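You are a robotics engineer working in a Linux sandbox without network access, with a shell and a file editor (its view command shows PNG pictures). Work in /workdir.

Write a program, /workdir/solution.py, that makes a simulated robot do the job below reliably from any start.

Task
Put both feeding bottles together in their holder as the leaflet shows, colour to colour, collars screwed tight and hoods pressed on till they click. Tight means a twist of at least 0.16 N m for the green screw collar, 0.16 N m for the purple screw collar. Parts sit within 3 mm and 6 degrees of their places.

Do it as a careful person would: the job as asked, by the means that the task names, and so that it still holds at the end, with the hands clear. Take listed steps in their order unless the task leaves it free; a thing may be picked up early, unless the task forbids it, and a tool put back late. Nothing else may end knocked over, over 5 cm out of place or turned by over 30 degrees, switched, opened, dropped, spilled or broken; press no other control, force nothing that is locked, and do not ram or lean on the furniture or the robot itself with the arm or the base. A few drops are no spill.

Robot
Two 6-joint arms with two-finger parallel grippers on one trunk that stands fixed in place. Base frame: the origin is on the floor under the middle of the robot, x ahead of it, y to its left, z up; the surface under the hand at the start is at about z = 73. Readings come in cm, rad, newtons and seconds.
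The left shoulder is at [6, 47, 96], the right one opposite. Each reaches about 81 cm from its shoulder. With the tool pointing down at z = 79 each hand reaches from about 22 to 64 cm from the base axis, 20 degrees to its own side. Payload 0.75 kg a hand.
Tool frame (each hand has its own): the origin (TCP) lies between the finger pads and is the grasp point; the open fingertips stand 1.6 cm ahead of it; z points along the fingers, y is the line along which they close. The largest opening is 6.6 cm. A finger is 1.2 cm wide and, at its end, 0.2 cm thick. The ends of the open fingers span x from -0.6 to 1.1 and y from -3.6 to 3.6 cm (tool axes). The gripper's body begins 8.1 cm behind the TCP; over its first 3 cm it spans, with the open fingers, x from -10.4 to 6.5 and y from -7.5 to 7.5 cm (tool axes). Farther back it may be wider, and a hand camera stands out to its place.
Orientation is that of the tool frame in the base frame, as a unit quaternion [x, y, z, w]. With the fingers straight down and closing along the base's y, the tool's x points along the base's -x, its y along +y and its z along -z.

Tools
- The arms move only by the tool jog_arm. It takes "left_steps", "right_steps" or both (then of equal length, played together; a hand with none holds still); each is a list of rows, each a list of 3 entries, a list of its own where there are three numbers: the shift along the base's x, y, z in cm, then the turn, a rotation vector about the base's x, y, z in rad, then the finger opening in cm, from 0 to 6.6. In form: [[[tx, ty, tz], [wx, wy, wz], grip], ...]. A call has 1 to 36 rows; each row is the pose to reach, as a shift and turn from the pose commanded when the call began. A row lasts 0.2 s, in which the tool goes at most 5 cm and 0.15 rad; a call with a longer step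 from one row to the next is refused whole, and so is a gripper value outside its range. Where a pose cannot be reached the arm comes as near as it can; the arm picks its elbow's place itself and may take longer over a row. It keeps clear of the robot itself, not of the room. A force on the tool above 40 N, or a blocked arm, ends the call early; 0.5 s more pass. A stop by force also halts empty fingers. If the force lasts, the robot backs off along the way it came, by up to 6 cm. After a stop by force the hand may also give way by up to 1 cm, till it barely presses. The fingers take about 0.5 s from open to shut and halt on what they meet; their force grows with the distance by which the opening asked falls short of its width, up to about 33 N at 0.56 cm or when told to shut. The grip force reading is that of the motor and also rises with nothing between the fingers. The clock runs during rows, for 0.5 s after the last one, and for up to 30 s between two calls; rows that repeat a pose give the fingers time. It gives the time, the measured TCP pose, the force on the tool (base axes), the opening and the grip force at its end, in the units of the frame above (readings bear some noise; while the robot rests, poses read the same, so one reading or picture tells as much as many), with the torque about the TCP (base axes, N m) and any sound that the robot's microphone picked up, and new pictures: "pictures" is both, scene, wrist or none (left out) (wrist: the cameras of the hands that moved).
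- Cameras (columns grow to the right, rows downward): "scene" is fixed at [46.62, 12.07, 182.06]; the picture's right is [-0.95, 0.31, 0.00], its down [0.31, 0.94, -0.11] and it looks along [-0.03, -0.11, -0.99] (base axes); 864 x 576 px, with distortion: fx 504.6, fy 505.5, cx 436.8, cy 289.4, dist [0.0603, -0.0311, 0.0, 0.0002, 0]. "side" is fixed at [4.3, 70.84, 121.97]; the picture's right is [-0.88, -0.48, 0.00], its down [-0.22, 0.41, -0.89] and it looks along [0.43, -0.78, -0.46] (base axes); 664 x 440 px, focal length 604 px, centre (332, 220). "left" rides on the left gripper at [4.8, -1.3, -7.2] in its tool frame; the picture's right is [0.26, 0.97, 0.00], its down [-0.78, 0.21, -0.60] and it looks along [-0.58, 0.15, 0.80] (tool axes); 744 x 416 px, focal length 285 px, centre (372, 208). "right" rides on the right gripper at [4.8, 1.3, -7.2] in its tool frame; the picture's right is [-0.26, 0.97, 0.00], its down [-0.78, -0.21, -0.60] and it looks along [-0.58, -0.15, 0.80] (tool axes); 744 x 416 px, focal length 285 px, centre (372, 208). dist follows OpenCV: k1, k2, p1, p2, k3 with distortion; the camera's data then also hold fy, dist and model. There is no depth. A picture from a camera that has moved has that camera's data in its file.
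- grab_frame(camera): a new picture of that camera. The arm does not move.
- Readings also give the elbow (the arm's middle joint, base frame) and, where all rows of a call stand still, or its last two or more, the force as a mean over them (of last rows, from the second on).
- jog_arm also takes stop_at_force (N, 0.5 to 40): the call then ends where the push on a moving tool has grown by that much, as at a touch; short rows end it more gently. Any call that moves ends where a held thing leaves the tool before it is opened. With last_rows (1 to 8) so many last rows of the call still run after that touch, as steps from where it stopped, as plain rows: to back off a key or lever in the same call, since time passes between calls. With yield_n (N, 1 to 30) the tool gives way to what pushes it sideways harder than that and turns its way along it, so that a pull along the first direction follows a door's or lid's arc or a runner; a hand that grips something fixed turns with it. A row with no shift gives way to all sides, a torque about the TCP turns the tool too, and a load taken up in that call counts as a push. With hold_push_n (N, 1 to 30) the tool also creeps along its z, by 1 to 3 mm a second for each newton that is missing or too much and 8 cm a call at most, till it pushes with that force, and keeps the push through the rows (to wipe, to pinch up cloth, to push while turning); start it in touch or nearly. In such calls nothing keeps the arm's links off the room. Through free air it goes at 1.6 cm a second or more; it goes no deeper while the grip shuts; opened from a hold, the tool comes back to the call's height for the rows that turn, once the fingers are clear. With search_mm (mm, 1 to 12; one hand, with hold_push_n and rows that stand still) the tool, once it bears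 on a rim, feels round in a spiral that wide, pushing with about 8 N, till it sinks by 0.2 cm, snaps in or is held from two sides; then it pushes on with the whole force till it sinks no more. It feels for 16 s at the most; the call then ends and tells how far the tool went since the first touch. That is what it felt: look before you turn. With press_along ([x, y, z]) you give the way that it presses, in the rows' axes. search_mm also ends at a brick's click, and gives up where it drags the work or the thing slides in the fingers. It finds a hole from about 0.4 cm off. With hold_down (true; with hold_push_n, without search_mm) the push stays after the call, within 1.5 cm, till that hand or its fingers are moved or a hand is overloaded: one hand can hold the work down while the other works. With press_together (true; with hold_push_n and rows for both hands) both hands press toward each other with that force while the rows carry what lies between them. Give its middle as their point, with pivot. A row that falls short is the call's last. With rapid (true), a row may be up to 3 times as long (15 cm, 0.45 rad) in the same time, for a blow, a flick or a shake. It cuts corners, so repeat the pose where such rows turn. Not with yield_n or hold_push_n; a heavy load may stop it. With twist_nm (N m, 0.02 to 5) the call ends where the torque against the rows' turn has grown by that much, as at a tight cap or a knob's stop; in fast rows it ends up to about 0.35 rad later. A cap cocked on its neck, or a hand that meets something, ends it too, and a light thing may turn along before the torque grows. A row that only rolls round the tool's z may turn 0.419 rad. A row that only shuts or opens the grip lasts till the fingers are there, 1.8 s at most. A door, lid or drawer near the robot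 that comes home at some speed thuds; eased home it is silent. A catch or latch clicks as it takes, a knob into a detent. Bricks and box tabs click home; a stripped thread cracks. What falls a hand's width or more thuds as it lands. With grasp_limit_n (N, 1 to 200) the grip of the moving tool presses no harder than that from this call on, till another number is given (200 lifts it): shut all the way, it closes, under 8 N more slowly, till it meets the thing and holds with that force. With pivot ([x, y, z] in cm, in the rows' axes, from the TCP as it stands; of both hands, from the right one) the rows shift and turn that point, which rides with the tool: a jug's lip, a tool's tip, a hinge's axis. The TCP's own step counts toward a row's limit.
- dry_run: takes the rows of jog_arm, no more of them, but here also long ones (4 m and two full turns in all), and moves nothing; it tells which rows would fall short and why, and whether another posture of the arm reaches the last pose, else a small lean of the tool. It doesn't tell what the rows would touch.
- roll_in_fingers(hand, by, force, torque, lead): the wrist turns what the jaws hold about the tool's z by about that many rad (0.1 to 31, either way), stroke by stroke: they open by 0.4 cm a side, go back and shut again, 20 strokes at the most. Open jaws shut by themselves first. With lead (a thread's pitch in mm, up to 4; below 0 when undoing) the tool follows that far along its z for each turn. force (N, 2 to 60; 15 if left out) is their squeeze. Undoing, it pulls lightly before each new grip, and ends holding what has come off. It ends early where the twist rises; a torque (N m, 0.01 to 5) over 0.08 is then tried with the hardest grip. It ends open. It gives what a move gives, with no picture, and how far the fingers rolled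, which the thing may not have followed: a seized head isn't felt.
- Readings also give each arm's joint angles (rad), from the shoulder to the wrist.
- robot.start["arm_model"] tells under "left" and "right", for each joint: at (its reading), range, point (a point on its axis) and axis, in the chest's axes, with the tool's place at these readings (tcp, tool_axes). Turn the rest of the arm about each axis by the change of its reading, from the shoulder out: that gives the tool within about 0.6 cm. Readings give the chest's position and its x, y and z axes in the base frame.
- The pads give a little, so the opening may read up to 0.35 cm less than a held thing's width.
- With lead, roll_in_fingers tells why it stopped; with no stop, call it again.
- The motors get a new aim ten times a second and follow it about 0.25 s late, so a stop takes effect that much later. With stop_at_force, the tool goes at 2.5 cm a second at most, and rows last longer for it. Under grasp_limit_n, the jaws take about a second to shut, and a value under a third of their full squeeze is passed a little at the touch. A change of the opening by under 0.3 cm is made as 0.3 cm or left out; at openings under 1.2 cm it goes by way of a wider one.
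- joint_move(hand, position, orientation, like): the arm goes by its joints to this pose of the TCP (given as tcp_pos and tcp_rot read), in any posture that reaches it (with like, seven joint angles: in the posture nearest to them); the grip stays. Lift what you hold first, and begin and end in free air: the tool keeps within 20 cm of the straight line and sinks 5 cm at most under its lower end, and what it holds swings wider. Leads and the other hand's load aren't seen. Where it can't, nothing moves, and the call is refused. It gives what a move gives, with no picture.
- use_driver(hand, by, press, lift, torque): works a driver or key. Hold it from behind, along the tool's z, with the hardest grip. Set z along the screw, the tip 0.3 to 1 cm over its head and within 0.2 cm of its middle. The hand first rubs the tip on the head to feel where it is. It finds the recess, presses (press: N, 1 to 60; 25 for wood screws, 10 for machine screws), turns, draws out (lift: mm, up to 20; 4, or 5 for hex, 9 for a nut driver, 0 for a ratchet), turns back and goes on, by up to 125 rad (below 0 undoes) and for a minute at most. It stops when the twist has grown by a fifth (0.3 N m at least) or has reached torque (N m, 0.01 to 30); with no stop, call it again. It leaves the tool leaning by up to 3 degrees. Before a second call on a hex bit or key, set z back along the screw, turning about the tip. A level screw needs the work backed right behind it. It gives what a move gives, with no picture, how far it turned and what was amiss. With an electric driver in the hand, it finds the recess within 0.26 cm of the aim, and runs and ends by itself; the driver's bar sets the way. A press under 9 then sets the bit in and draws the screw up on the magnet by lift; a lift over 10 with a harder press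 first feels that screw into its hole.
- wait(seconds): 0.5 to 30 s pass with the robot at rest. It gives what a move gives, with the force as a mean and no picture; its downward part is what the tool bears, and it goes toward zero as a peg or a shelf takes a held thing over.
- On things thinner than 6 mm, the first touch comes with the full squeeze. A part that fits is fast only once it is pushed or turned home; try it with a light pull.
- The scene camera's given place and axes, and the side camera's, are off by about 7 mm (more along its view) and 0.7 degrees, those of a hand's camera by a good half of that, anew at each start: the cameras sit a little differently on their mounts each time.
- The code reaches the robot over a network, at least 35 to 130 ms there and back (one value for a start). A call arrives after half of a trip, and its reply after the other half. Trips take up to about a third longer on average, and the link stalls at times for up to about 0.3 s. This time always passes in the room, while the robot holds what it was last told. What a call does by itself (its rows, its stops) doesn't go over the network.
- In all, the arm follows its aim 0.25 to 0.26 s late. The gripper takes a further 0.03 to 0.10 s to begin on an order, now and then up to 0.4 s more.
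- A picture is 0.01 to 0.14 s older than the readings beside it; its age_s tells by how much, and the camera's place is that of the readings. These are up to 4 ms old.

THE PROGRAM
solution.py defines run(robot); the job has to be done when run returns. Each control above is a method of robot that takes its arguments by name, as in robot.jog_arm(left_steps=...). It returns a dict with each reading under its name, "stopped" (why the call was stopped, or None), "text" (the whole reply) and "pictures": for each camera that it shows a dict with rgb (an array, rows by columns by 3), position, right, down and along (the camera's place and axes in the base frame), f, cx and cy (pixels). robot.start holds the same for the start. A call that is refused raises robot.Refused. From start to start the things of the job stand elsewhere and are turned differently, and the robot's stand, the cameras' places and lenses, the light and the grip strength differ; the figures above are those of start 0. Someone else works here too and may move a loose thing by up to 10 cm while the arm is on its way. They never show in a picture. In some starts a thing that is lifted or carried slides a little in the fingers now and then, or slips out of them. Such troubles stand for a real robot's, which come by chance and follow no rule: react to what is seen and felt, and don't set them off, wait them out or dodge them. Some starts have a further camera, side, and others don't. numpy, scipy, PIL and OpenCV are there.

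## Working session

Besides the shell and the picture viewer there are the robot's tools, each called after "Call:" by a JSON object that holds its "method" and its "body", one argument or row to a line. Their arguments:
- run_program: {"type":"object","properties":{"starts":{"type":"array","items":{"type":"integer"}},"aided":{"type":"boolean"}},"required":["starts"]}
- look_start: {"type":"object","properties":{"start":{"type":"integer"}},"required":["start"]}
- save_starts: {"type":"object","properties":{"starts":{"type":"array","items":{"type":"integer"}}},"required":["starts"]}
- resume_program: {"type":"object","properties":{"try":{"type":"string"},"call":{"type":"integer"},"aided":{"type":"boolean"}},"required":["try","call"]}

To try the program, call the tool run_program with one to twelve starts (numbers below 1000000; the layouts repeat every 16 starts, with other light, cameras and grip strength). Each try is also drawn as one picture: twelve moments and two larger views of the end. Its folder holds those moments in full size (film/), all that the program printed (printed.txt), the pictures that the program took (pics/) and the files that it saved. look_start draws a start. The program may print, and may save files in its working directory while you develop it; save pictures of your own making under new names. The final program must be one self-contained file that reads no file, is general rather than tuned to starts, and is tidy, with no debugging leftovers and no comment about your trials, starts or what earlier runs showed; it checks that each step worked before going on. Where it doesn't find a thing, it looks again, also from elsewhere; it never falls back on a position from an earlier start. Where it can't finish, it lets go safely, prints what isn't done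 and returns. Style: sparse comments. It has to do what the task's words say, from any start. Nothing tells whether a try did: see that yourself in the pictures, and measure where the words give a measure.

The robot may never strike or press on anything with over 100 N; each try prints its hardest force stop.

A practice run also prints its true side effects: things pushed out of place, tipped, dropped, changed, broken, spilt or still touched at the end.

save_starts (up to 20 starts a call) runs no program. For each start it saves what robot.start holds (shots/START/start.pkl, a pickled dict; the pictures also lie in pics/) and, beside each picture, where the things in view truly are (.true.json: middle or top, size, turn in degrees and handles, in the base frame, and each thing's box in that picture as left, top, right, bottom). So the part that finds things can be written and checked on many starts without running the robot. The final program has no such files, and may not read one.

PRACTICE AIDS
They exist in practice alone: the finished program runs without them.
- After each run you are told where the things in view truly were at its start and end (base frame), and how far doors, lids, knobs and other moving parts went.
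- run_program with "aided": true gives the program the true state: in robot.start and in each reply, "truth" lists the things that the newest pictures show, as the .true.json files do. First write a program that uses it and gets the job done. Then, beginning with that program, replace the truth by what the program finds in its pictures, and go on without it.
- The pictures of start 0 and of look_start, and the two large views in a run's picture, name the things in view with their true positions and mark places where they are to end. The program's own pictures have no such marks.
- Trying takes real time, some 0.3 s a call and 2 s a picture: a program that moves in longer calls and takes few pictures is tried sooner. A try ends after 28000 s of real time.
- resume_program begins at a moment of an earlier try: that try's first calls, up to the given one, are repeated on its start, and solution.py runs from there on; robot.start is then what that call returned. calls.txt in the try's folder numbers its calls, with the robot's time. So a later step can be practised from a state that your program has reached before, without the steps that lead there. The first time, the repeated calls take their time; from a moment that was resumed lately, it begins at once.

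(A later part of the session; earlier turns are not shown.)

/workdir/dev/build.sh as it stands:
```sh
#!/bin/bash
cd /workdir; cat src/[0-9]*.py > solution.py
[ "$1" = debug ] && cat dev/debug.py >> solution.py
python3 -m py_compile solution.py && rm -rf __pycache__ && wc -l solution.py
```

```bash
cd /workdir && cat src/6_plan.py src/7_job.py dev/debug.py
```

```text
# ---------------------------------------------------------------- planning

# A grip: height of the fingertips on the part, width there, opening, force, least and most lean, cost.
Grip = namedtuple('Grip', 'tip width opening force least most cost')
GRIPS = {
    'holder': [Grip(1.6, 4.65, 6.6, 200, 0, 20, 0)],
    'bottle': [Grip(6.3, 4.8, 6.6, 200, 0, 60, 0), Grip(4.6, 4.8, 6.6, 200, 30, 180, 0.3)],
    'vent': [Grip(7.7, 1.1, 3.4, 20, 0, 60, 0), Grip(4.0, 0.75, 3.0, 20, 55, 125, 5)],
    'teat': [Grip(0.5, 2.8, 5.0, 3, 0, 130, 0), Grip(0.8, 2.7, 5.0, 3, 0, 130, 2)],
    'collar': [Grip(0.35, 4.85, 6.6, 200, 0, 180, 0), Grip(0.75, 4.85, 6.6, 200, 0, 60, 2)],
    'hood': [Grip(0.4, 4.8, 6.6, 200, 0, 180, 0), Grip(0.8, 4.8, 6.6, 200, 0, 60, 2)],
}
# A seat: height of the part's foot over its base, of the narrow passage over the seat, and of free air.
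Seat = namedtuple('Seat', 'height rim clear')
SEATS = {'bottle': Seat(1.1, 2.4, 4.5), 'vent': Seat(3.6, 0.7, 9), 'teat': Seat(11.1, 1.4, 3.5),
         'collar': Seat(10.05, 1.3, 6.8), 'hood': Seat(11.8, 0.6, 5.2), None: Seat(0, 0, 3)}
PAD = np.array([0.3, 0, 0.85])
BACK = 7.0
SPINS = pose(turn(2, np.radians(np.arange(0, 360, 15))))
LEANS = np.array([*range(-175, -45, 10), *range(-45, 45, 5), *range(45, 180, 10)])
RAISES = np.array([[0, 0, 0, 0, 0, 0], [0, -0.1, 0, 0, 0.05, 0], [0, -0.22, 0, 0, 0.15, 0], [0, -0.45, 0.2, 0, 0.2, 0],
                   [0, -0.75, 0.45, 0, 0.2, 0]])

Plan = namedtuple('Plan', 'cost arm grip grasp goal')


def hand_points(opening):
    z, across, outer, side = grid([1.6, 0.5, -1, -3, -5.5], [-1, 1], [0, 1], [-1, 1])
    fingers = np.c_[0.3 + across * (0.55 + 0.24 * (1.6 - z)), side * (opening / 2 + outer * (0.25 + 0.4 * (1.6 - z))), z]
    boxes = [(np.linspace(-10.4, 6.5, 6), np.linspace(-7.5, 7.5, 5), [-8.1]), ([3.3, 6.3], [-2.8, 0, 2.8], [-6.5]),
             ([-13.5, 7], np.linspace(-7.5, 7.5, 4), [-11.5, -17])]
    return np.concatenate([fingers] + [np.stack(grid(*box), 1) for box in boxes])


def spins(kind):
    return SPINS if kind in RESTS else SPINS[:1]


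@cache
def grasps(kind):
    """The ways to hold a thing: tool poses in its frame, in each turn about its axis, with grips and costs."""
    ways = []
    for grip in GRIPS[kind]:
        leans = np.radians(LEANS[(abs(LEANS) >= grip.least) & (abs(LEANS) <= grip.most)])
        twists = ([0], [0]) if kind in RESTS else ([-np.pi / 2, np.pi / 2], np.linspace(-0.2, 0.2, 7))
        for lean, roll, cant in zip(*grid(leans, *twists)):
            height = grip.tip + max(0.75 * np.cos(lean) + 0.7 * abs(np.sin(lean)), 0.7)
            R = turn(2, roll) @ turn(1, np.pi + lean) @ turn(0, cant)
            ways.append((lift(height) @ pose(R) @ shift(-PAD), grip, grip.cost + 3 * lean ** 2 + 80 * cant ** 2))
    poses, grips, costs = zip(*ways)
    return spins(kind) @ np.array(poses)[:, None], grips, np.array(costs)


class Planner(World):
    """Chooses grasps, places and paths that are in reach and clear of everything known."""

    def clearance(self, points, but, floor=1):
        """The least gap of each set of points. Height over the table and boards counts floor times."""
        gaps = np.minimum(floor * (points[..., 2] - TABLE - 0.1), SHAPES['stand'].distance(points))
        for thing in self.known(*but):
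            for shape, _, offset in thing.pieces:
                at = thing.T @ offset
                near = norm(points - at[:3, 3]) < shape.radius + shape.high + 4
                local = apply(inverse(at), points[near])
                over = floor * (local[:, 2] - 0.9) if shape is SHAPES['board'] else -np.inf
                gaps[near] = np.minimum(gaps[near], np.maximum(shape.distance(local), over))
        return gaps.min(-1)

    def rate(self, arm, tools, opening, rise, but):
        """The cost of working at each tool pose, which is left backwards and upwards."""
        stations = np.array([tools @ shift(-BACK * Z), tools @ shift(-BACK / 2 * Z), tools, lift(rise) @ tools])
        q, room = arm.solve(stations)
        room, cost = room.min(0), np.full(tools.shape[:-2], np.inf)
        fine = room > 0.02
        if fine.any():
            gap = self.clearance(apply(stations[:, fine], hand_points(opening)), but, floor=8).min(0)
            q = q[0, fine]
            cost[fine] = (np.where(gap > 0.25, 2 * np.maximum(2 - gap, 0) ** 2, np.inf) + 0.05 / room[fine]
                          + 0.4 * q[:, 3] ** 2 + 0.03 * q[:, 5] ** 2 + 0.2 * np.minimum(norm(q - arm.q), 1.5))
        return cost

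    def options(self, thing, T, base=None):
        """The cost of holding a thing that is at T, for each arm, grasp and turn."""
        tools, rise = T @ grasps(thing.kind)[0], SEATS[base and thing.kind].clear
        return np.array([self.rate(arm, tools, GRIPS[thing.kind][0].opening, rise, [thing, base]) for arm in self.arms])

    def join(self, thing, start, end, goal):
        poses, grips, costs = grasps(thing.kind)
        total = costs + start.min(2) + end.min(2)
        arm, way = np.unravel_index(total.argmin(), total.shape)
        return Plan(total.min(), self.arms[arm], grips[way], poses[way, start[arm, way].argmin()], goal)

    def plan(self, thing, goals, base=None):
        """The best way to the first of some goals that can be reached; for a part, else to a rest on the way."""
        start, plans = self.options(thing, thing.T), []
        if not np.isfinite(start.min()):
            return None
        for goal in goals:
            end = self.options(thing, goal, base)
            direct = self.join(thing, start, end, goal)
            if np.isfinite(direct.cost):
                return direct
        for rest in self.rests(thing, goal) if base else []:
            between = self.options(thing, rest)
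            first, second = self.join(thing, start, between, rest), self.join(thing, between, end, goal)
            plans.append(first._replace(cost=first.cost + min(second.cost, 100 + 10 * tilt_of(rest))))
            if sum(plan.cost < 100 for plan in plans) > 6:
                break
        return min((plan for plan in plans if np.isfinite(plan.cost)), key=lambda plan: plan.cost, default=None)

    def roomy(self, thing, poses, gap):
        """Which of these poses put a thing well on the table and apart from all others."""
        points = apply(poses, thing.skin())
        points[..., 2] = TABLE + 0.5
        return (self.inland(points).min(-1) > 4) & (self.clearance(points, [thing], floor=100) > gap)

    def rests(self, thing, goal):
        """Poses at free places on the table, handy for the arm that is nearest to the goal."""
        arm = self.nearest(goal[:3, 3])
        spots = np.stack(grid(np.arange(30, 66, 2.0), np.arange(-64, 65, 2.0), [0]), 1)
        cost = abs(norm((spots - arm.shoulder)[:, :2]) - 48) + 0.15 * norm((spots - thing.centre())[:, :2])
        cost[~self.roomy(thing, np.array([thing.resting(spot, 0, 0, TABLE) for spot in spots]), 4.5)] = np.inf
        for _ in range(6):
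            if np.isfinite(cost.min()):
                spot = spots[cost.argmin()]
                cost[norm(spots - spot) < 9] = np.inf
                poses = np.array([thing.resting(spot, np.radians(tilt), yaw, TABLE) for tilt in RESTS[thing.kind][:2]
                                  for yaw in (np.arange(10) * np.pi / 5 if tilt else [0]) if tilt or thing.kind != 'vent'])
                yield from poses[self.roomy(thing, poses, 2)]

    def nearest(self, point):
        return min(self.arms, key=lambda arm: norm((point - arm.shoulder)[:2]))

    def holder_goals(self):
        """Places for the holder from which each arm reaches its ring, the best first. None where it may stay."""
        dx, dy, yaw = grid(np.arange(-24, 25, 1.5), np.arange(-24, 25, 1.5), np.radians(np.arange(-180, 180, 10)))
        poses = self.holder.moved(self.holder.T, np.c_[dx, dy, np.zeros((len(dx), 3)), yaw])
        rings = apply(poses, np.array(list(RINGS.values())))
        away = np.array([norm((rings - arm.shoulder)[..., :2]) for arm in self.arms])
        own, change = away[[0, 1], :, [0, 1]].T, 0.06 * np.hypot(dx, dy) + 0.5 * abs(yaw)
        cost = (0.03 * np.maximum(own - 55, 0) ** 2 + 3 * np.maximum(away.min(0) - 56, 0)).sum(1) + change
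        cost += 1.5 * (change > 0.01)
        best = np.argsort(cost)[:6000]
        best = best[cost[best] < cost[change.argmin()]]
        return poses[best][self.roomy(self.holder, poses[best], 1.5)][:200:10]

    def route(self, arm, q):
        """Postures that lead to q, raised as far as is needed to keep hand and load clear."""
        self.carry(arm)
        points = hand_points(max(arm.width, arm.opening))
        if arm.held:
            points = np.r_[points, apply(inverse(arm.tool()) @ arm.held.T, arm.held.skin())]
        routes = []
        for first, second in zip(*grid(*[range(len(RAISES))] * 2)):
            corners = [arm.q, np.clip(arm.q + RAISES[first], LOW, HIGH + 0.2) if first else arm.q,
                       np.clip(q + RAISES[second], LOW, HIGH + 0.2), q]
            path = np.concatenate([np.linspace(a, b, 2 + int(abs(b - a)[:5].max() / 0.04 + abs(b - a)[5] / 0.2))
                                   for a, b in zip(corners, corners[1:])])
            swept = apply(arm.tool(path), points)
            gaps, steps = self.clearance(swept, [arm.held]), norm(np.diff(swept, axis=0)).max(1)
            cost = (np.maximum(3.5 - gaps[1:], 0) ** 3 * steps).sum() + 0.3 * steps.sum()
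            routes.append((gaps.min() < min(gaps[0], gaps[-1], 1) - 0.3, cost, path))
        blocked, _, path = min(routes, key=lambda route: route[:2])
        if blocked:
            raise Trouble(f'the {arm.name} arm has no free way')
        return path

    def overlook(self, arm, point, roll, lean=0.0):
        """A posture from which the hand camera sees a place on the table, or None."""
        R = arm.downward(point, roll, np.arange(lean, 1, 0.05))
        tools = pose(R, point - R @ (arm.mount[:3, 3] + [-9, 0, 28]))
        tools[:, 2, 3] = np.maximum(tools[:, 2, 3], 94)
        q, room = arm.solve(tools)
        fine = (room > 0) & (self.clearance(apply(tools, hand_points(6.6)), []) > 4)
        return q[fine.argmax()] if fine.any() else None

    def vantage(self, arm, thing, tool):
        """A posture near a tool pose from which the camera sees a thing aslant, past the fingers and their load."""
        view, load = arm.view, [arm.held] if arm.held else []
        offsets = np.stack(grid(np.arange(-9, 10, 3.0), np.arange(-9, 10, 3.0), [0, 2, 5]), 1)
        tools, points = shift(offsets) @ tool, hand_points(arm.width)
        if load:
            points = np.r_[points, apply(inverse(arm.tool()) @ arm.held.T, arm.held.skin())]
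        q, room = arm.solve(tools)
        pixels = view.project(apply(arm.tool() @ inverse(tools) @ thing.T, thing.skin()))
        shown = view.inside(pixels) * (1 - view.sample(np.maximum(view.robot, view.covered(load)), pixels))
        slant = norm(unit((tools @ arm.mount)[:, :3, 3] - thing.centre())[:, :2])
        merit = shown.mean(1) + 0.5 * np.minimum(slant, 0.6) - 0.012 * norm(offsets)
        merit -= 10 * (room < 0.01) + 5 * np.maximum(1.5 - self.clearance(apply(tools, points), load), 0)
        return q[merit.argmax()]


# ---------------------------------------------------------------- the job

class Job(Planner):

    def __init__(self, robot):
        super().__init__(robot)
        self.done = []

    def travel(self, arm, q):
        for other in self.arms:
            if other is not arm and q is not arm.home:
                self.park(other)
        if not arm.synced:
            arm.sync()
        arm.follow(self.route(arm, q))

    def park(self, arm):
        if abs(arm.q - arm.home).max() > 0.1:
            self.travel(arm, arm.home)

    def look(self, arm, *things, roam=False):
        """Take a picture, learn from all in it and make sure of some things. Returns whether these were seen."""
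        view = self.picture(arm)
        self.observe(view, things)
        return all([self.inspect(view, thing, roam and thing is not arm.held) for thing in things])

    def overview(self):
        """Let the scene camera find what is missing or has been moved."""
        for arm in self.arms:
            self.park(arm)
        view = self.picture()
        first = self.table is None
        if first:
            self.map_table(view)
        for thing, seen in self.observe(view).items():
            if seen is False and thing not in self.done:
                self.inspect(view, thing)
        for thing in self.things:
            if thing.T is None:
                self.search(view, thing)
        if first:
            self.add_pegs(view)

    def survey(self):
        """Find everything and learn the true geometry of both arms from views in varied postures."""
        self.overview()
        for thing in self.known():
            if thing.kind in RESTS:
                self.loosen(thing, LOOSE['part'] / 2)
        for arm in self.arms:
            near = [thing.centre() for thing in self.known(self.leaflet) if thing.centre()[1] * arm.side > 0]
            middle = np.mean(near or [arm.shoulder + [40, -15 * arm.side, -20]], 0)
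            holder = middle if self.holder.T is None else self.holder.centre()
            for point, roll, lean in ((middle, 0, 0), (middle, 1.5, 0), (middle, 0, 0.6), (middle, -1.5, 0),
                                      (middle, -2.7, 0), (holder, -0.8, 0), ((middle + holder) / 2, 0.8, 0.3)):
                q = self.overlook(arm, point, roll * arm.side, lean)
                if q is not None:
                    self.travel(arm, q)
                    self.look(arm)

    def find(self, thing):
        self.overview()
        for reach, swing in zip(*grid([45, 62, 32], [0.7, 0.2, -0.3, 1.1])):
            for arm in self.arms:
                if thing.T is not None:
                    return
                point = arm.shoulder * [1, 1, 0] + turn(2, -arm.side * swing) @ [reach, 0, TABLE]
                q = self.overlook(arm, point, 0)
                if q is not None:
                    self.travel(arm, q)
                    view = self.picture(arm)
                    self.observe(view)
                    self.search(view, thing)
        if thing.T is None:
            raise Trouble(f'the {thing} is not to be found')

    def base_of(self, kind, colour):
        return self.holder if kind == 'bottle' else self.parts['bottle', colour]

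    def seat_of(self, kind, colour):
        base = self.base_of(kind, colour)
        return base.T @ shift(RINGS[colour] * (base is self.holder) + SEATS[kind].height * Z)

    def misfit(self, part, seat):
        """How far a part is off a seat: sideways, in height and in tilt."""
        T = inverse(seat) @ part.T
        return norm(T[:2, 3]), T[2, 3], tilt_of(T)

    def pick(self, thing, goals, base=None):
        """Take a thing in hand so that it can be brought to one of the goals, or nearer. Returns the plan."""
        seen = False
< truncated lines 286-297 >
...hift(-BACK * Z)
            away = difference(gate, arm.tool())
            if seen and norm(away[:3]) < 1.5 and norm(away[3:]) < 0.2:
                break
            arm.opening = plan.grip.opening
            self.travel(arm, arm.solve(gate)[0])
            seen = self.look(arm, thing, roam=True)
            if not seen:
                thing.T = None
            elif tilt_of(thing.T) < 0.09 and thing.kind in RESTS:
                for ground in (TABLE, TABLE + 0.8):
                    if abs(thing.T[2, 3] - ground) < 0.3:
                        self.level(thing, ground)
        else:
            raise Trouble(f'there is no way to take the {thing}')
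        arm.settle(gate, tolerance=0.2)
        target = thing.T @ plan.grasp
        arm.move(target)
        if not self.look(arm, thing) or norm(difference(thing.T @ plan.grasp, target)[:3]) > 0.7:
            raise Trouble(f'the {thing} was not where the hand went')
        arm.settle(thing.T @ plan.grasp, PAD, 0.1)
        arm.jaws(0, plan.grip.force)
        if abs(arm.width - plan.grip.width) > 0.4:
            raise Trouble(f'the grip on the {thing} is wrong')
        self.carry(arm)
        self.loosen(thing, [0.08, 0.08, 0.04, 0.02, 0.02, 0.02])
        arm.held, arm.grip = thing, plan.grip
        arm.reload(thing is self.holder)
        arm.move(lift(3) @ arm.tool())
        if not self.look(arm, thing):
            raise Trouble(f'the {thing} is not seen in the hand')
        return plan

    def aimed(self, arm, goal):
        """The tool pose that brings the held thing to a goal, without turning it about its own axis."""
        self.carry(arm)
        M = inverse(goal) @ arm.held.T
        spin = np.arctan2(M[1, 0] - M[0, 1], M[0, 0] + M[1, 1]) if arm.held.kind in RESTS else 0
        return goal @ pose(turn(2, spin)) @ inverse(arm.held.T) @ arm.tool()

    def hover(self, arm, goal, base):
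        """Carry the held thing to the free air over its goal, with a look at its base on the way."""
        thing, seen = arm.held, base is None
        clear = SEATS[base and thing.kind].clear
        for _ in range(4):
            self.carry(arm)
            tools = goal() @ spins(thing.kind) @ inverse(thing.T) @ arm.tool()
            cost = self.rate(arm, tools, arm.grip.opening, clear, [thing, base])
            if not np.isfinite(cost.min()):
                raise Trouble(f'the {thing} cannot be brought to its place as it is held')
            gate, before = lift(clear) @ tools[cost.argmin()], goal()
            if seen:
                return self.travel(arm, arm.solve(gate)[0])
            self.travel(arm, self.vantage(arm, base, gate))
            seen = self.look(arm, base, thing) and norm(difference(goal(), before)[:3]) < 1.5
        raise Trouble(f'the place for the {thing} could not be made out')

    def lower(self, arm, goal, base):
        """Lower the held thing to its goal in steps. Returns whether it got there."""
        thing, seat = arm.held, SEATS[base and arm.held.kind]
        watched = [base, thing] if base else [thing]
        for height in (seat.clear, seat.rim + 0.4):
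            foot = (inverse(arm.tool()) @ thing.T)[:3, 3]
            if height < seat.clear:
                arm.move(lift(height) @ self.aimed(arm, goal()), speed=0.8)
            self.look(arm, *watched)
            arm.settle(lift(height) @ self.aimed(arm, goal()), foot, 0.05 if base else 0.2)
        target = self.aimed(arm, goal())
        for height in np.linspace(seat.rim + 0.4, -0.1, 2 + round(seat.rim / 0.5))[1:]:
            arm.move(lift(height) @ target, speed=0.3, free=False)
            if arm.tool()[2, 3] - target[2, 3] > height + 0.35:
                break
        self.look(arm, *watched)
        aside, above, tilt = self.misfit(thing, goal())
        return base is None or aside < 0.3 and above < 0.35 and tilt < 0.12

    def put(self, arm, goal, base=None):
        self.hover(arm, goal, base)
        for _ in range(4):
            if self.lower(arm, goal, base):
                return
            arm.move(lift(SEATS[arm.held.kind].clear + goal()[2, 3] - arm.held.T[2, 3]) @ arm.tool())
        raise Trouble(f'the {arm.held} does not go into its place')

    def let_go(self, arm):
        self.carry(arm)
        thing, arm.held = arm.held, None
        arm.jaws(arm.grip.opening)
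        arm.reload(thing is self.holder)
        self.loosen(thing, [0.15, 0.15, 0.15, 0.04, 0.04, 0.04])
        arm.move(arm.tool() @ shift(-BACK * Z))

    def seated(self, arm, part, colour, drop=0.0):
        """Look at a part from the side and tell whether it sits in its place."""
        base = self.base_of(part.kind, colour)
        self.look(arm, base, part)
        self.travel(arm, self.vantage(arm, part, arm.tool()))
        seen = self.look(arm, base, part)
        aside, above, tilt = self.misfit(part, self.seat_of(part.kind, colour))
        return seen and aside < 0.25 and abs(above + drop) < 0.22 and tilt < 0.09

    def set_holder(self):
        goals = self.holder_goals()
        if len(goals):
            plan = self.pick(self.holder, goals)
            self.put(plan.arm, lambda: plan.goal)
            self.let_go(plan.arm)
            self.level(self.holder, TABLE)
            self.look(plan.arm, self.holder)

    def screw(self, collar, colour):
        """Turn the collar down in strokes, pressing so that the bottle does not turn along."""
        bottle = self.parts['bottle', colour]

        def tools():
            return bottle.T @ lift(SEATS['collar'].height + 1.9) @ SPINS @ pose(turn(1, np.pi))

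        arm = self.nearest(bottle.centre())
        q, room = arm.solve(tools())
        start = abs(q[:, 5] + 2.6).argmin()
        if room[start] < -0.05:
            raise Trouble(f'the {collar} is out of reach')
        arm.opening = 6.6
        self.travel(arm, arm.solve(tools()[start] @ shift(-5.5 * Z))[0])
        self.look(arm, bottle, collar)
        arm.move(tools()[start])
        for stroke in range(3):
            self.look(arm, bottle, collar)
            arm.settle(lift(-0.2 * min(stroke, 2)) @ tools()[start])
            rest = arm.q
            arm.jaws(0)
            for _ in range(4):
                arm.press(22)
            for _ in range(4):
                arm.roll(1.3)
            arm.jaws(6.6)
            arm.drive([rest * [1, 1, 1, 1, 1, 0] + arm.q * [0, 0, 0, 0, 0, 1]], free=False)
            if stroke < 2:
                arm.roll(rest[5] - arm.q[5])
        arm.move(arm.tool() @ shift(-BACK * Z))
        return arm

    def snap(self, arm):
        arm.heard, rest = '', arm.q
        for force in (6, 12, 17, 22, 27, 31, 34):
            arm.press(force)
            if 'snap' in arm.heard or 'click' in arm.heard:
                break
        arm.drive([rest], free=False)

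    def fit_part(self, kind, colour):
        twins = [self.parts[kind, each] for each in SETS]
        if kind in ('vent', 'teat') and colour == SETS[0] and all(twin.T is not None for twin in twins):
            self.parts.update(zip([(kind, each) for each in SETS], sorted(twins, key=lambda twin: -twin.T[1, 3])))
        part, base = self.parts[kind, colour], self.base_of(kind, colour)
        for _ in range(4):
            arm = next((arm for arm in self.arms if arm.held is part), None)
            if arm:
                break
            self.overview()
            seat = self.seat_of(kind, colour)
            plan = self.pick(part, [seat], base)
            if plan.goal is seat:
                arm = plan.arm
                break
            self.put(plan.arm, lambda: plan.goal)
            self.let_go(plan.arm)
        self.loosen(base, [0.04, 0.04, 0, 0, 0, 0])
        self.put(arm, lambda: self.seat_of(kind, colour), base)
        if kind == 'hood':
            self.snap(arm)
        self.let_go(arm)
        if not self.seated(arm, part, colour, 0.1 * (kind == 'hood')):
            raise Trouble(f'the {part} does not sit right')
        drop = {'collar': 0.45, 'hood': 0.1}.get(kind, 0)
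        if kind == 'collar':
            arm = self.screw(part, colour)
            self.loosen(part, [0.05, 0.05, 0.4, 0.02, 0.02, 0.02])
            if not self.seated(arm, part, colour, drop):
                raise Trouble(f'the {part} is not screwed down')
        if kind == 'bottle':
            self.level(part, TABLE + SEATS[kind].height)
        else:
            base.pieces.append(Piece(SHAPES[kind], part.colour, lift(SEATS[kind].height - drop)))
            self.things.remove(part)
        self.done.append(part)

    def run(self):
        for arm in self.arms:
            arm.sync()
        self.survey()
        self.set_holder()
        for kind in ORDER:
            for colour in SETS:
                self.fit_part(kind, colour)
        for arm in self.arms:
            self.park(arm)


def run(robot):
    Job(robot).run()


# ---- debugging harness (not part of the final program)
import pickle, time, traceback, functools
LOGF = open('log.txt', 'w'); STATE = dict(n=0, depth=0, truth={}, job=None, view=None, snaps=[], time=0, pic=0)
np.set_printoptions(precision=2, suppress=True, linewidth=200)
def say(*a): print(f"{STATE['n']:3d} " + ' ' * STATE['depth'], *a, file=LOGF, flush=True)
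class Proxy:
    def __init__(s, r): s.r = r; s.start = r.start; s.Refused = r.Refused
    def __getattr__(s, name):
        f = getattr(s.r, name)
        def call(**k):
            r = f(**k); STATE['n'] += 1; STATE['time'] = r.get('time', STATE['time'])
            if r.get('truth'): STATE['truth'] = r['truth']
            if r.get('stopped'): say('STOPPED', r['stopped'])
            for l in r['text'].splitlines():
                if l.startswith('heard'): say('HEARD', l)
            return r
        return call
def nm(x):
    if isinstance(x, Thing): return x.colour[0] + x.kind[:3]
    if isinstance(x, Arm): return x.name[0].upper()
    if isinstance(x, Plan): return f'plan({x.cost:.1f} {nm(x.arm)} tip{x.grip.tip} lean{np.degrees(tilt_of(x.grasp @ pose(turn(1, np.pi)))):.0f} goal{x.goal[:3, 3]} tilt{np.degrees(tilt_of(x.goal)):.0f})'
    if isinstance(x, (str, bool, int, np.bool_)) or x is None: return str(x)
    if isinstance(x, float): return f'{x:.2f}'
    if isinstance(x, tuple): return '(' + ' '.join(nm(y) for y in x) + ')'
    return ''
def trace(cls, name, enter=False, after=None):
    f = getattr(cls, name)
    @functools.wraps(f)
    def g(self, *a, **k):
        head = name + ' ' + ' '.join(filter(None, map(nm, ([self] if cls is Arm else []) + list(a))))
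        if enter: say('>', head); STATE['depth'] += 1
        try: r = f(self, *a, **k)
        except Trouble as e:
            if enter: say('TROUBLE', e)
            raise
        finally:
            if enter: STATE['depth'] -= 1
        if not enter or after or r is not None: say('<' if enter else '', head, '=', nm(r) if r is not None else '', after(self, *a, **k) if after else '')
        return r
    setattr(cls, name, g)
KEY = {'holder': 'holder', 'bottle': 'banded', 'vent': 'vent', 'teat': 'amber', 'collar': 'collar', 'hood': 'hood'}
def true_of(t):
    c = [x for x in STATE['truth'] if KEY.get(t.kind, '#') in x['name'] and (t.colour not in SETS or t.colour in x['name'])]
    if not c or t.T is None: return ''
    m = apply(t.T, Z * (t.pieces[0].shape.high / 2 if t.kind in RESTS else 1.75))[0]
    x = min(c, key=lambda x: norm(np.array(x['centre']) - m))
    return f"true {x['centre']} {x['tilt']} err {(m - x['centre']) * 10}"
_fit = View.fit
def fit_(self, thing, *a, **k):
    r = _fit(self, thing, *a, **k); thing.last = r; return r
View.fit = fit_
def insp(w, view, t, roam=True):
    f = t.last; sd = np.sqrt(np.diag(w.P)[t.slot])
    return (f'{f.score:.2f}/{f.share:.2f} tw{f.twist[:3] * 10}' if f else '') + f' at {t.T[:3, 3]} tilt {np.degrees(tilt_of(t.T)):.1f} ' + true_of(t)
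_observe = World.observe
def observe_(self, view, but=()):
    r = _observe(self, view, but)
    say(f"pic{STATE['pic']}", nm(view.arm), ' '.join(f"{nm(t)}{'' if ok else '!'}{t.last.score * 100:.0f}" for t, ok in r.items() if ok is not None))
    return r
World.observe = observe_
_adopt = World.adopt
def adopt_(self, view, t, fits, mark):
    old = t.T; r = _adopt(self, view, t, fits, mark)
    if r and old is not None: say('ADOPT', nm(t), f'mark {mark:.2f}', difference(t.T, old) * [1, 1, 1, 57, 57, 57])
    return r
World.adopt = adopt_
def dump_view():
    v = STATE['view']
    if v is not None:
        im = cv2.resize(np.clip(v.image[..., ::-1] * 150, 0, 255).astype(np.uint8), None, fx=2, fy=2, interpolation=cv2.INTER_CUBIC)
        for t, o in v.drawn:
            for a, k in zip(o.pixels, o.roles): cv2.circle(im, tuple(np.round(((a + .5) * 2 - .5) * 8).astype(int)), 8, [(0, 0, 255), (0, 255, 255), (255, 0, 255)][int(k)], -1, cv2.LINE_AA, 3)
        cv2.imwrite(f"v{v.number:03d}.jpg", im, [1, 85]); STATE['view'] = None
_open = World.open
def open_(self, picture, arm):
    dump_view(); v = _open(self, picture, arm); STATE['pic'] = v.number = STATE['n']; v.drawn = []; STATE['view'] = v
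    index = {id(s): k for k, s in SHAPES.items()}
    STATE['snaps'].append(dict(n=STATE['n'], picture={**picture, 'rgb': cv2.imencode('.png', picture['rgb'])[1]}, arm=arm and arm.name, P=self.P.astype(np.float64).copy(),
        arms=[dict(q=a.q, errors=a.errors, mount=a.mount, width=a.width, held=a.held and a.held.slot.start) for a in self.arms], scene=self.scene_errors, truth=STATE['truth'],
        balances={(k and k.name): list(b) for k, b in self.balances.items()}, table=self.table,
        things=[(t.slot.start, t.T, [(index[id(p.shape)], p.colour, p.offset) for p in t.pieces]) for t in self.things]))
    return v
World.open = open_
def drawn(f):
    def g(self, *a, **k):
        r = f(self, *a, **k); v = STATE['view']
        if v is not None: v.drawn = [(t, v.outline(t, t.T, self.known(t))) for t in self.known()]
        return r
    return g
Job.look = drawn(Job.look); Job.overview = drawn(Job.overview)
def moved(arm, T, *a, **k): return f'miss {difference(arm.tool(), T) * [10, 10, 10, 57, 57, 57]} F{arm.force[2]:.0f}'
def state(arm, *a, **k): return f'w{arm.width} at {arm.tool()[:3, 3]} F{arm.force} M{arm.moment} q5 {arm.q[5]:.2f}'
trace(World, 'inspect', after=insp); trace(Planner, 'plan'); trace(Job, 'misfit')
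trace(Arm, 'move', after=moved); trace(Arm, 'settle', after=moved)
trace(Job, 'travel', after=lambda j, arm, q: f'{arm.tool()[:3, 3]} q{arm.q} miss {(arm.q - q) * 1e3}')
for n in ('jaws', 'press', 'roll'): trace(Arm, n, after=state)
for n in 'survey find pick hover lower let_go seated set_holder screw snap fit_part recover'.split():
    if hasattr(Job, n): trace(Job, n, enter=True)
_run = run
def run(robot):
    t0 = time.process_time()
    try: _run(Proxy(robot))
    except Exception:
        say(traceback.format_exc()); print(traceback.format_exc()[-600:])
    finally:
        dump_view(); pickle.dump(STATE['snaps'], open('snaps.pkl', 'wb')); say('END cpu', time.process_time() - t0, 'robot time', STATE['time'])
```

```bash
cd /workdir && sed -n 85,106p src/7_job.py; dev/build.sh debug
```

```text
    def misfit(self, part, seat):
        """How far a part is off a seat: sideways, in height and in tilt."""
        T = inverse(seat) @ part.T
        return norm(T[:2, 3]), T[2, 3], tilt_of(T)

    def pick(self, thing, goals, base=None):
        """Take a thing in hand so that it can be brought to one of the goals, or nearer. Returns the plan."""
        seen = False
        for attempt in range(6):
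            if thing.T is None:
                self.find(thing)
            plan = self.plan(thing, goals, base)
            if plan is None:
                arm, seen = self.nearest(thing.centre()), False
                q = self.overlook(arm, thing.centre(), attempt % 3 - 1)
                if q is not None:
                    self.travel(arm, q)
                    self.look(arm, thing, roam=True)
                continue
            arm, gate = plan.arm, thing.T @ plan.grasp @ shift(-BACK * Z)
            away = difference(gate, arm.tool())
1489 solution.py
```

Call:
{"method": "run_program", "body": {
  "starts": [15,0],
  "aided": true
}}

```text
start 15: the program ran to its end; ended at 294 s after 196 calls; force stops 0; side effects: none; picture: runs/018_start15/film.png
truly, at the start (base frame, cm): twin bottle holder middle [40.2, -1.8, 74.8], turned -76.0 degrees; green banded bottle middle [54.1, 41.5, 79.2], turned -13.0 degrees; blue vent tube middle [54.5, 26.0, 78.2], turned -90.0 degrees; amber teat middle [46.5, 30.9, 75.8], turned 109.0 degrees; purple banded bottle middle [50.9, -27.3, 79.2], turned -72.0 degrees; blue vent tube middle [53.2, -19.7, 78.2], turned -171.0 degrees; amber teat middle [44.3, -19.9, 75.8], turned -21.0 degrees; green screw collar middle [34.7, 28.3, 74.3], turned -62.0 degrees; green teat hood middle [35.7, 44.7, 75.1], turned 138.0 degrees; purple screw collar middle [34.1, -23.1, 74.3], turned 110.0 degrees; purple teat hood middle [63.8, -26.8, 75.1], turned 78.0 degrees; green bottle board middle [48.5, 32.0, 74.9], turned -90.0 degrees
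truly, at the end (base frame, cm): twin bottle holder middle [40.2, -1.8, 74.8], turned -76.0 degrees; green banded bottle middle [39.0, 2.8, 79.5], turned -73.0 degrees; blue vent tube middle [39.0, 2.8, 82.1], turned -118.0 degrees; amber teat middle [46.5, 30.9, 75.8], turned 109.0 degrees; purple banded bottle middle [41.5, -6.4, 79.5], turned -29.0 degrees; blue vent tube middle [41.5, -6.4, 82.1], turned -143.0 degrees; amber teat middle [44.3, -19.9, 75.8], turned -21.0 degrees; green screw collar middle [34.7, 28.3, 74.3], turned -62.0 degrees; green teat hood middle [35.7, 44.7, 75.1], turned 138.0 degrees; purple screw collar middle [34.1, -23.1, 74.3], turned 110.0 degrees; purple teat hood middle [63.8, -26.8, 75.1], turned 78.0 degrees; purple bottle board middle [49.5, -26.0, 74.9], turned -90.0 degrees; green bottle board middle [48.5, 32.0, 74.9], turned -90.0 degrees
Traceback (most recent call last):
  File "solution.py", line 1485, in run
    try: _run(Proxy(robot))
         ~~~~^^^^^^^^^^^^^^
  File "solution.py", line 1381, in run
    Job(robot).run()
    ~~~~~~~~~~~~~~^^
  File "solution.py", line 1375, in run
    self.fit_part(kind, colour)
    ~~~~~~~~~~~~~^^^^^^^^^^^^^^
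  File "solution.py", line 1415, in g
    try: r = f(self, *a, **k)
             ~^^^^^^^^^^^^^^^
  File "solution.py", line 1354, in fit_part
    raise Trouble(f'the {part} does not sit right')
<run_path>.Trouble: the blue vent does not sit right

start 0: the program ran to its end; ended at 302 s after 213 calls; force stops 0; side effects: none; picture: runs/018_start0/film.png
truly, at the start (base frame, cm): twin bottle holder middle [41.1, -13.9, 74.8], turned -23.0 degrees; green banded bottle middle [56.8, 31.3, 79.2], turned 62.0 degrees; blue vent tube middle [43.9, 36.9, 77.4], turned 20.0 degrees; amber teat middle [56.2, 20.0, 75.8], turned 104.0 degrees; purple banded bottle middle [54.0, -40.2, 79.2], turned 28.0 degrees; blue vent tube middle [35.1, -25.4, 77.4], turned -7.0 degrees; amber teat middle [51.3, -28.0, 75.8], turned 159.0 degrees; green screw collar middle [38.7, 22.6, 75.1], turned 10.0 degrees; green teat hood middle [46.0, 28.5, 75.9], turned -90.0 degrees; purple screw collar middle [48.5, -46.1, 75.1], turned -119.0 degrees; purple teat hood middle [40.8, -42.3, 75.6], turned 108.0 degrees; purple bottle board middle [54.4, -38.4, 74.9], turned -113.0 degrees; green bottle board middle [48.5, 22.0, 74.9], turned -90.0 degrees
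truly, at the end (base frame, cm): twin bottle holder middle [41.1, -1.8, 74.8], turned -62.0 degrees; green banded bottle middle [39.0, 2.5, 79.5], turned 14.0 degrees; blue vent tube middle [39.0, 2.4, 82.1], turned -13.0 degrees; amber teat middle [56.2, 20.0, 75.8], turned 104.0 degrees; purple banded bottle middle [43.4, -6.0, 79.5], turned 86.0 degrees; blue vent tube middle [35.1, -25.4, 77.4], turned -7.0 degrees; amber teat middle [51.3, -28.0, 75.8], turned 159.0 degrees; green screw collar middle [38.7, 22.6, 75.1], turned 10.0 degrees; green teat hood middle [46.0, 28.5, 75.9], turned -90.0 degrees; purple screw collar middle [48.5, -46.1, 75.1], turned -119.0 degrees; purple teat hood middle [40.8, -42.3, 75.6], turned 108.0 degrees; green bottle board middle [48.5, 22.0, 74.9], turned -90.0 degrees; purple bottle board middle [54.4, -38.4, 74.9], turned -113.0 degrees
Traceback (most recent call last):
  File "solution.py", line 1485, in run
    try: _run(Proxy(robot))
         ~~~~^^^^^^^^^^^^^^
  File "solution.py", line 1381, in run
    Job(robot).run()
    ~~~~~~~~~~~~~~^^
  File "solution.py", line 1375, in run
    self.fit_part(kind, colour)
    ~~~~~~~~~~~~~^^^^^^^^^^^^^^
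  File "solution.py", line 1415, in g
    try: r = f(self, *a, **k)
             ~^^^^^^^^^^^^^^^
  File "solution.py", line 1354, in fit_part
    raise Trouble(f'the {part} does not sit right')
<run_path>.Trouble: the blue vent does not sit right
```

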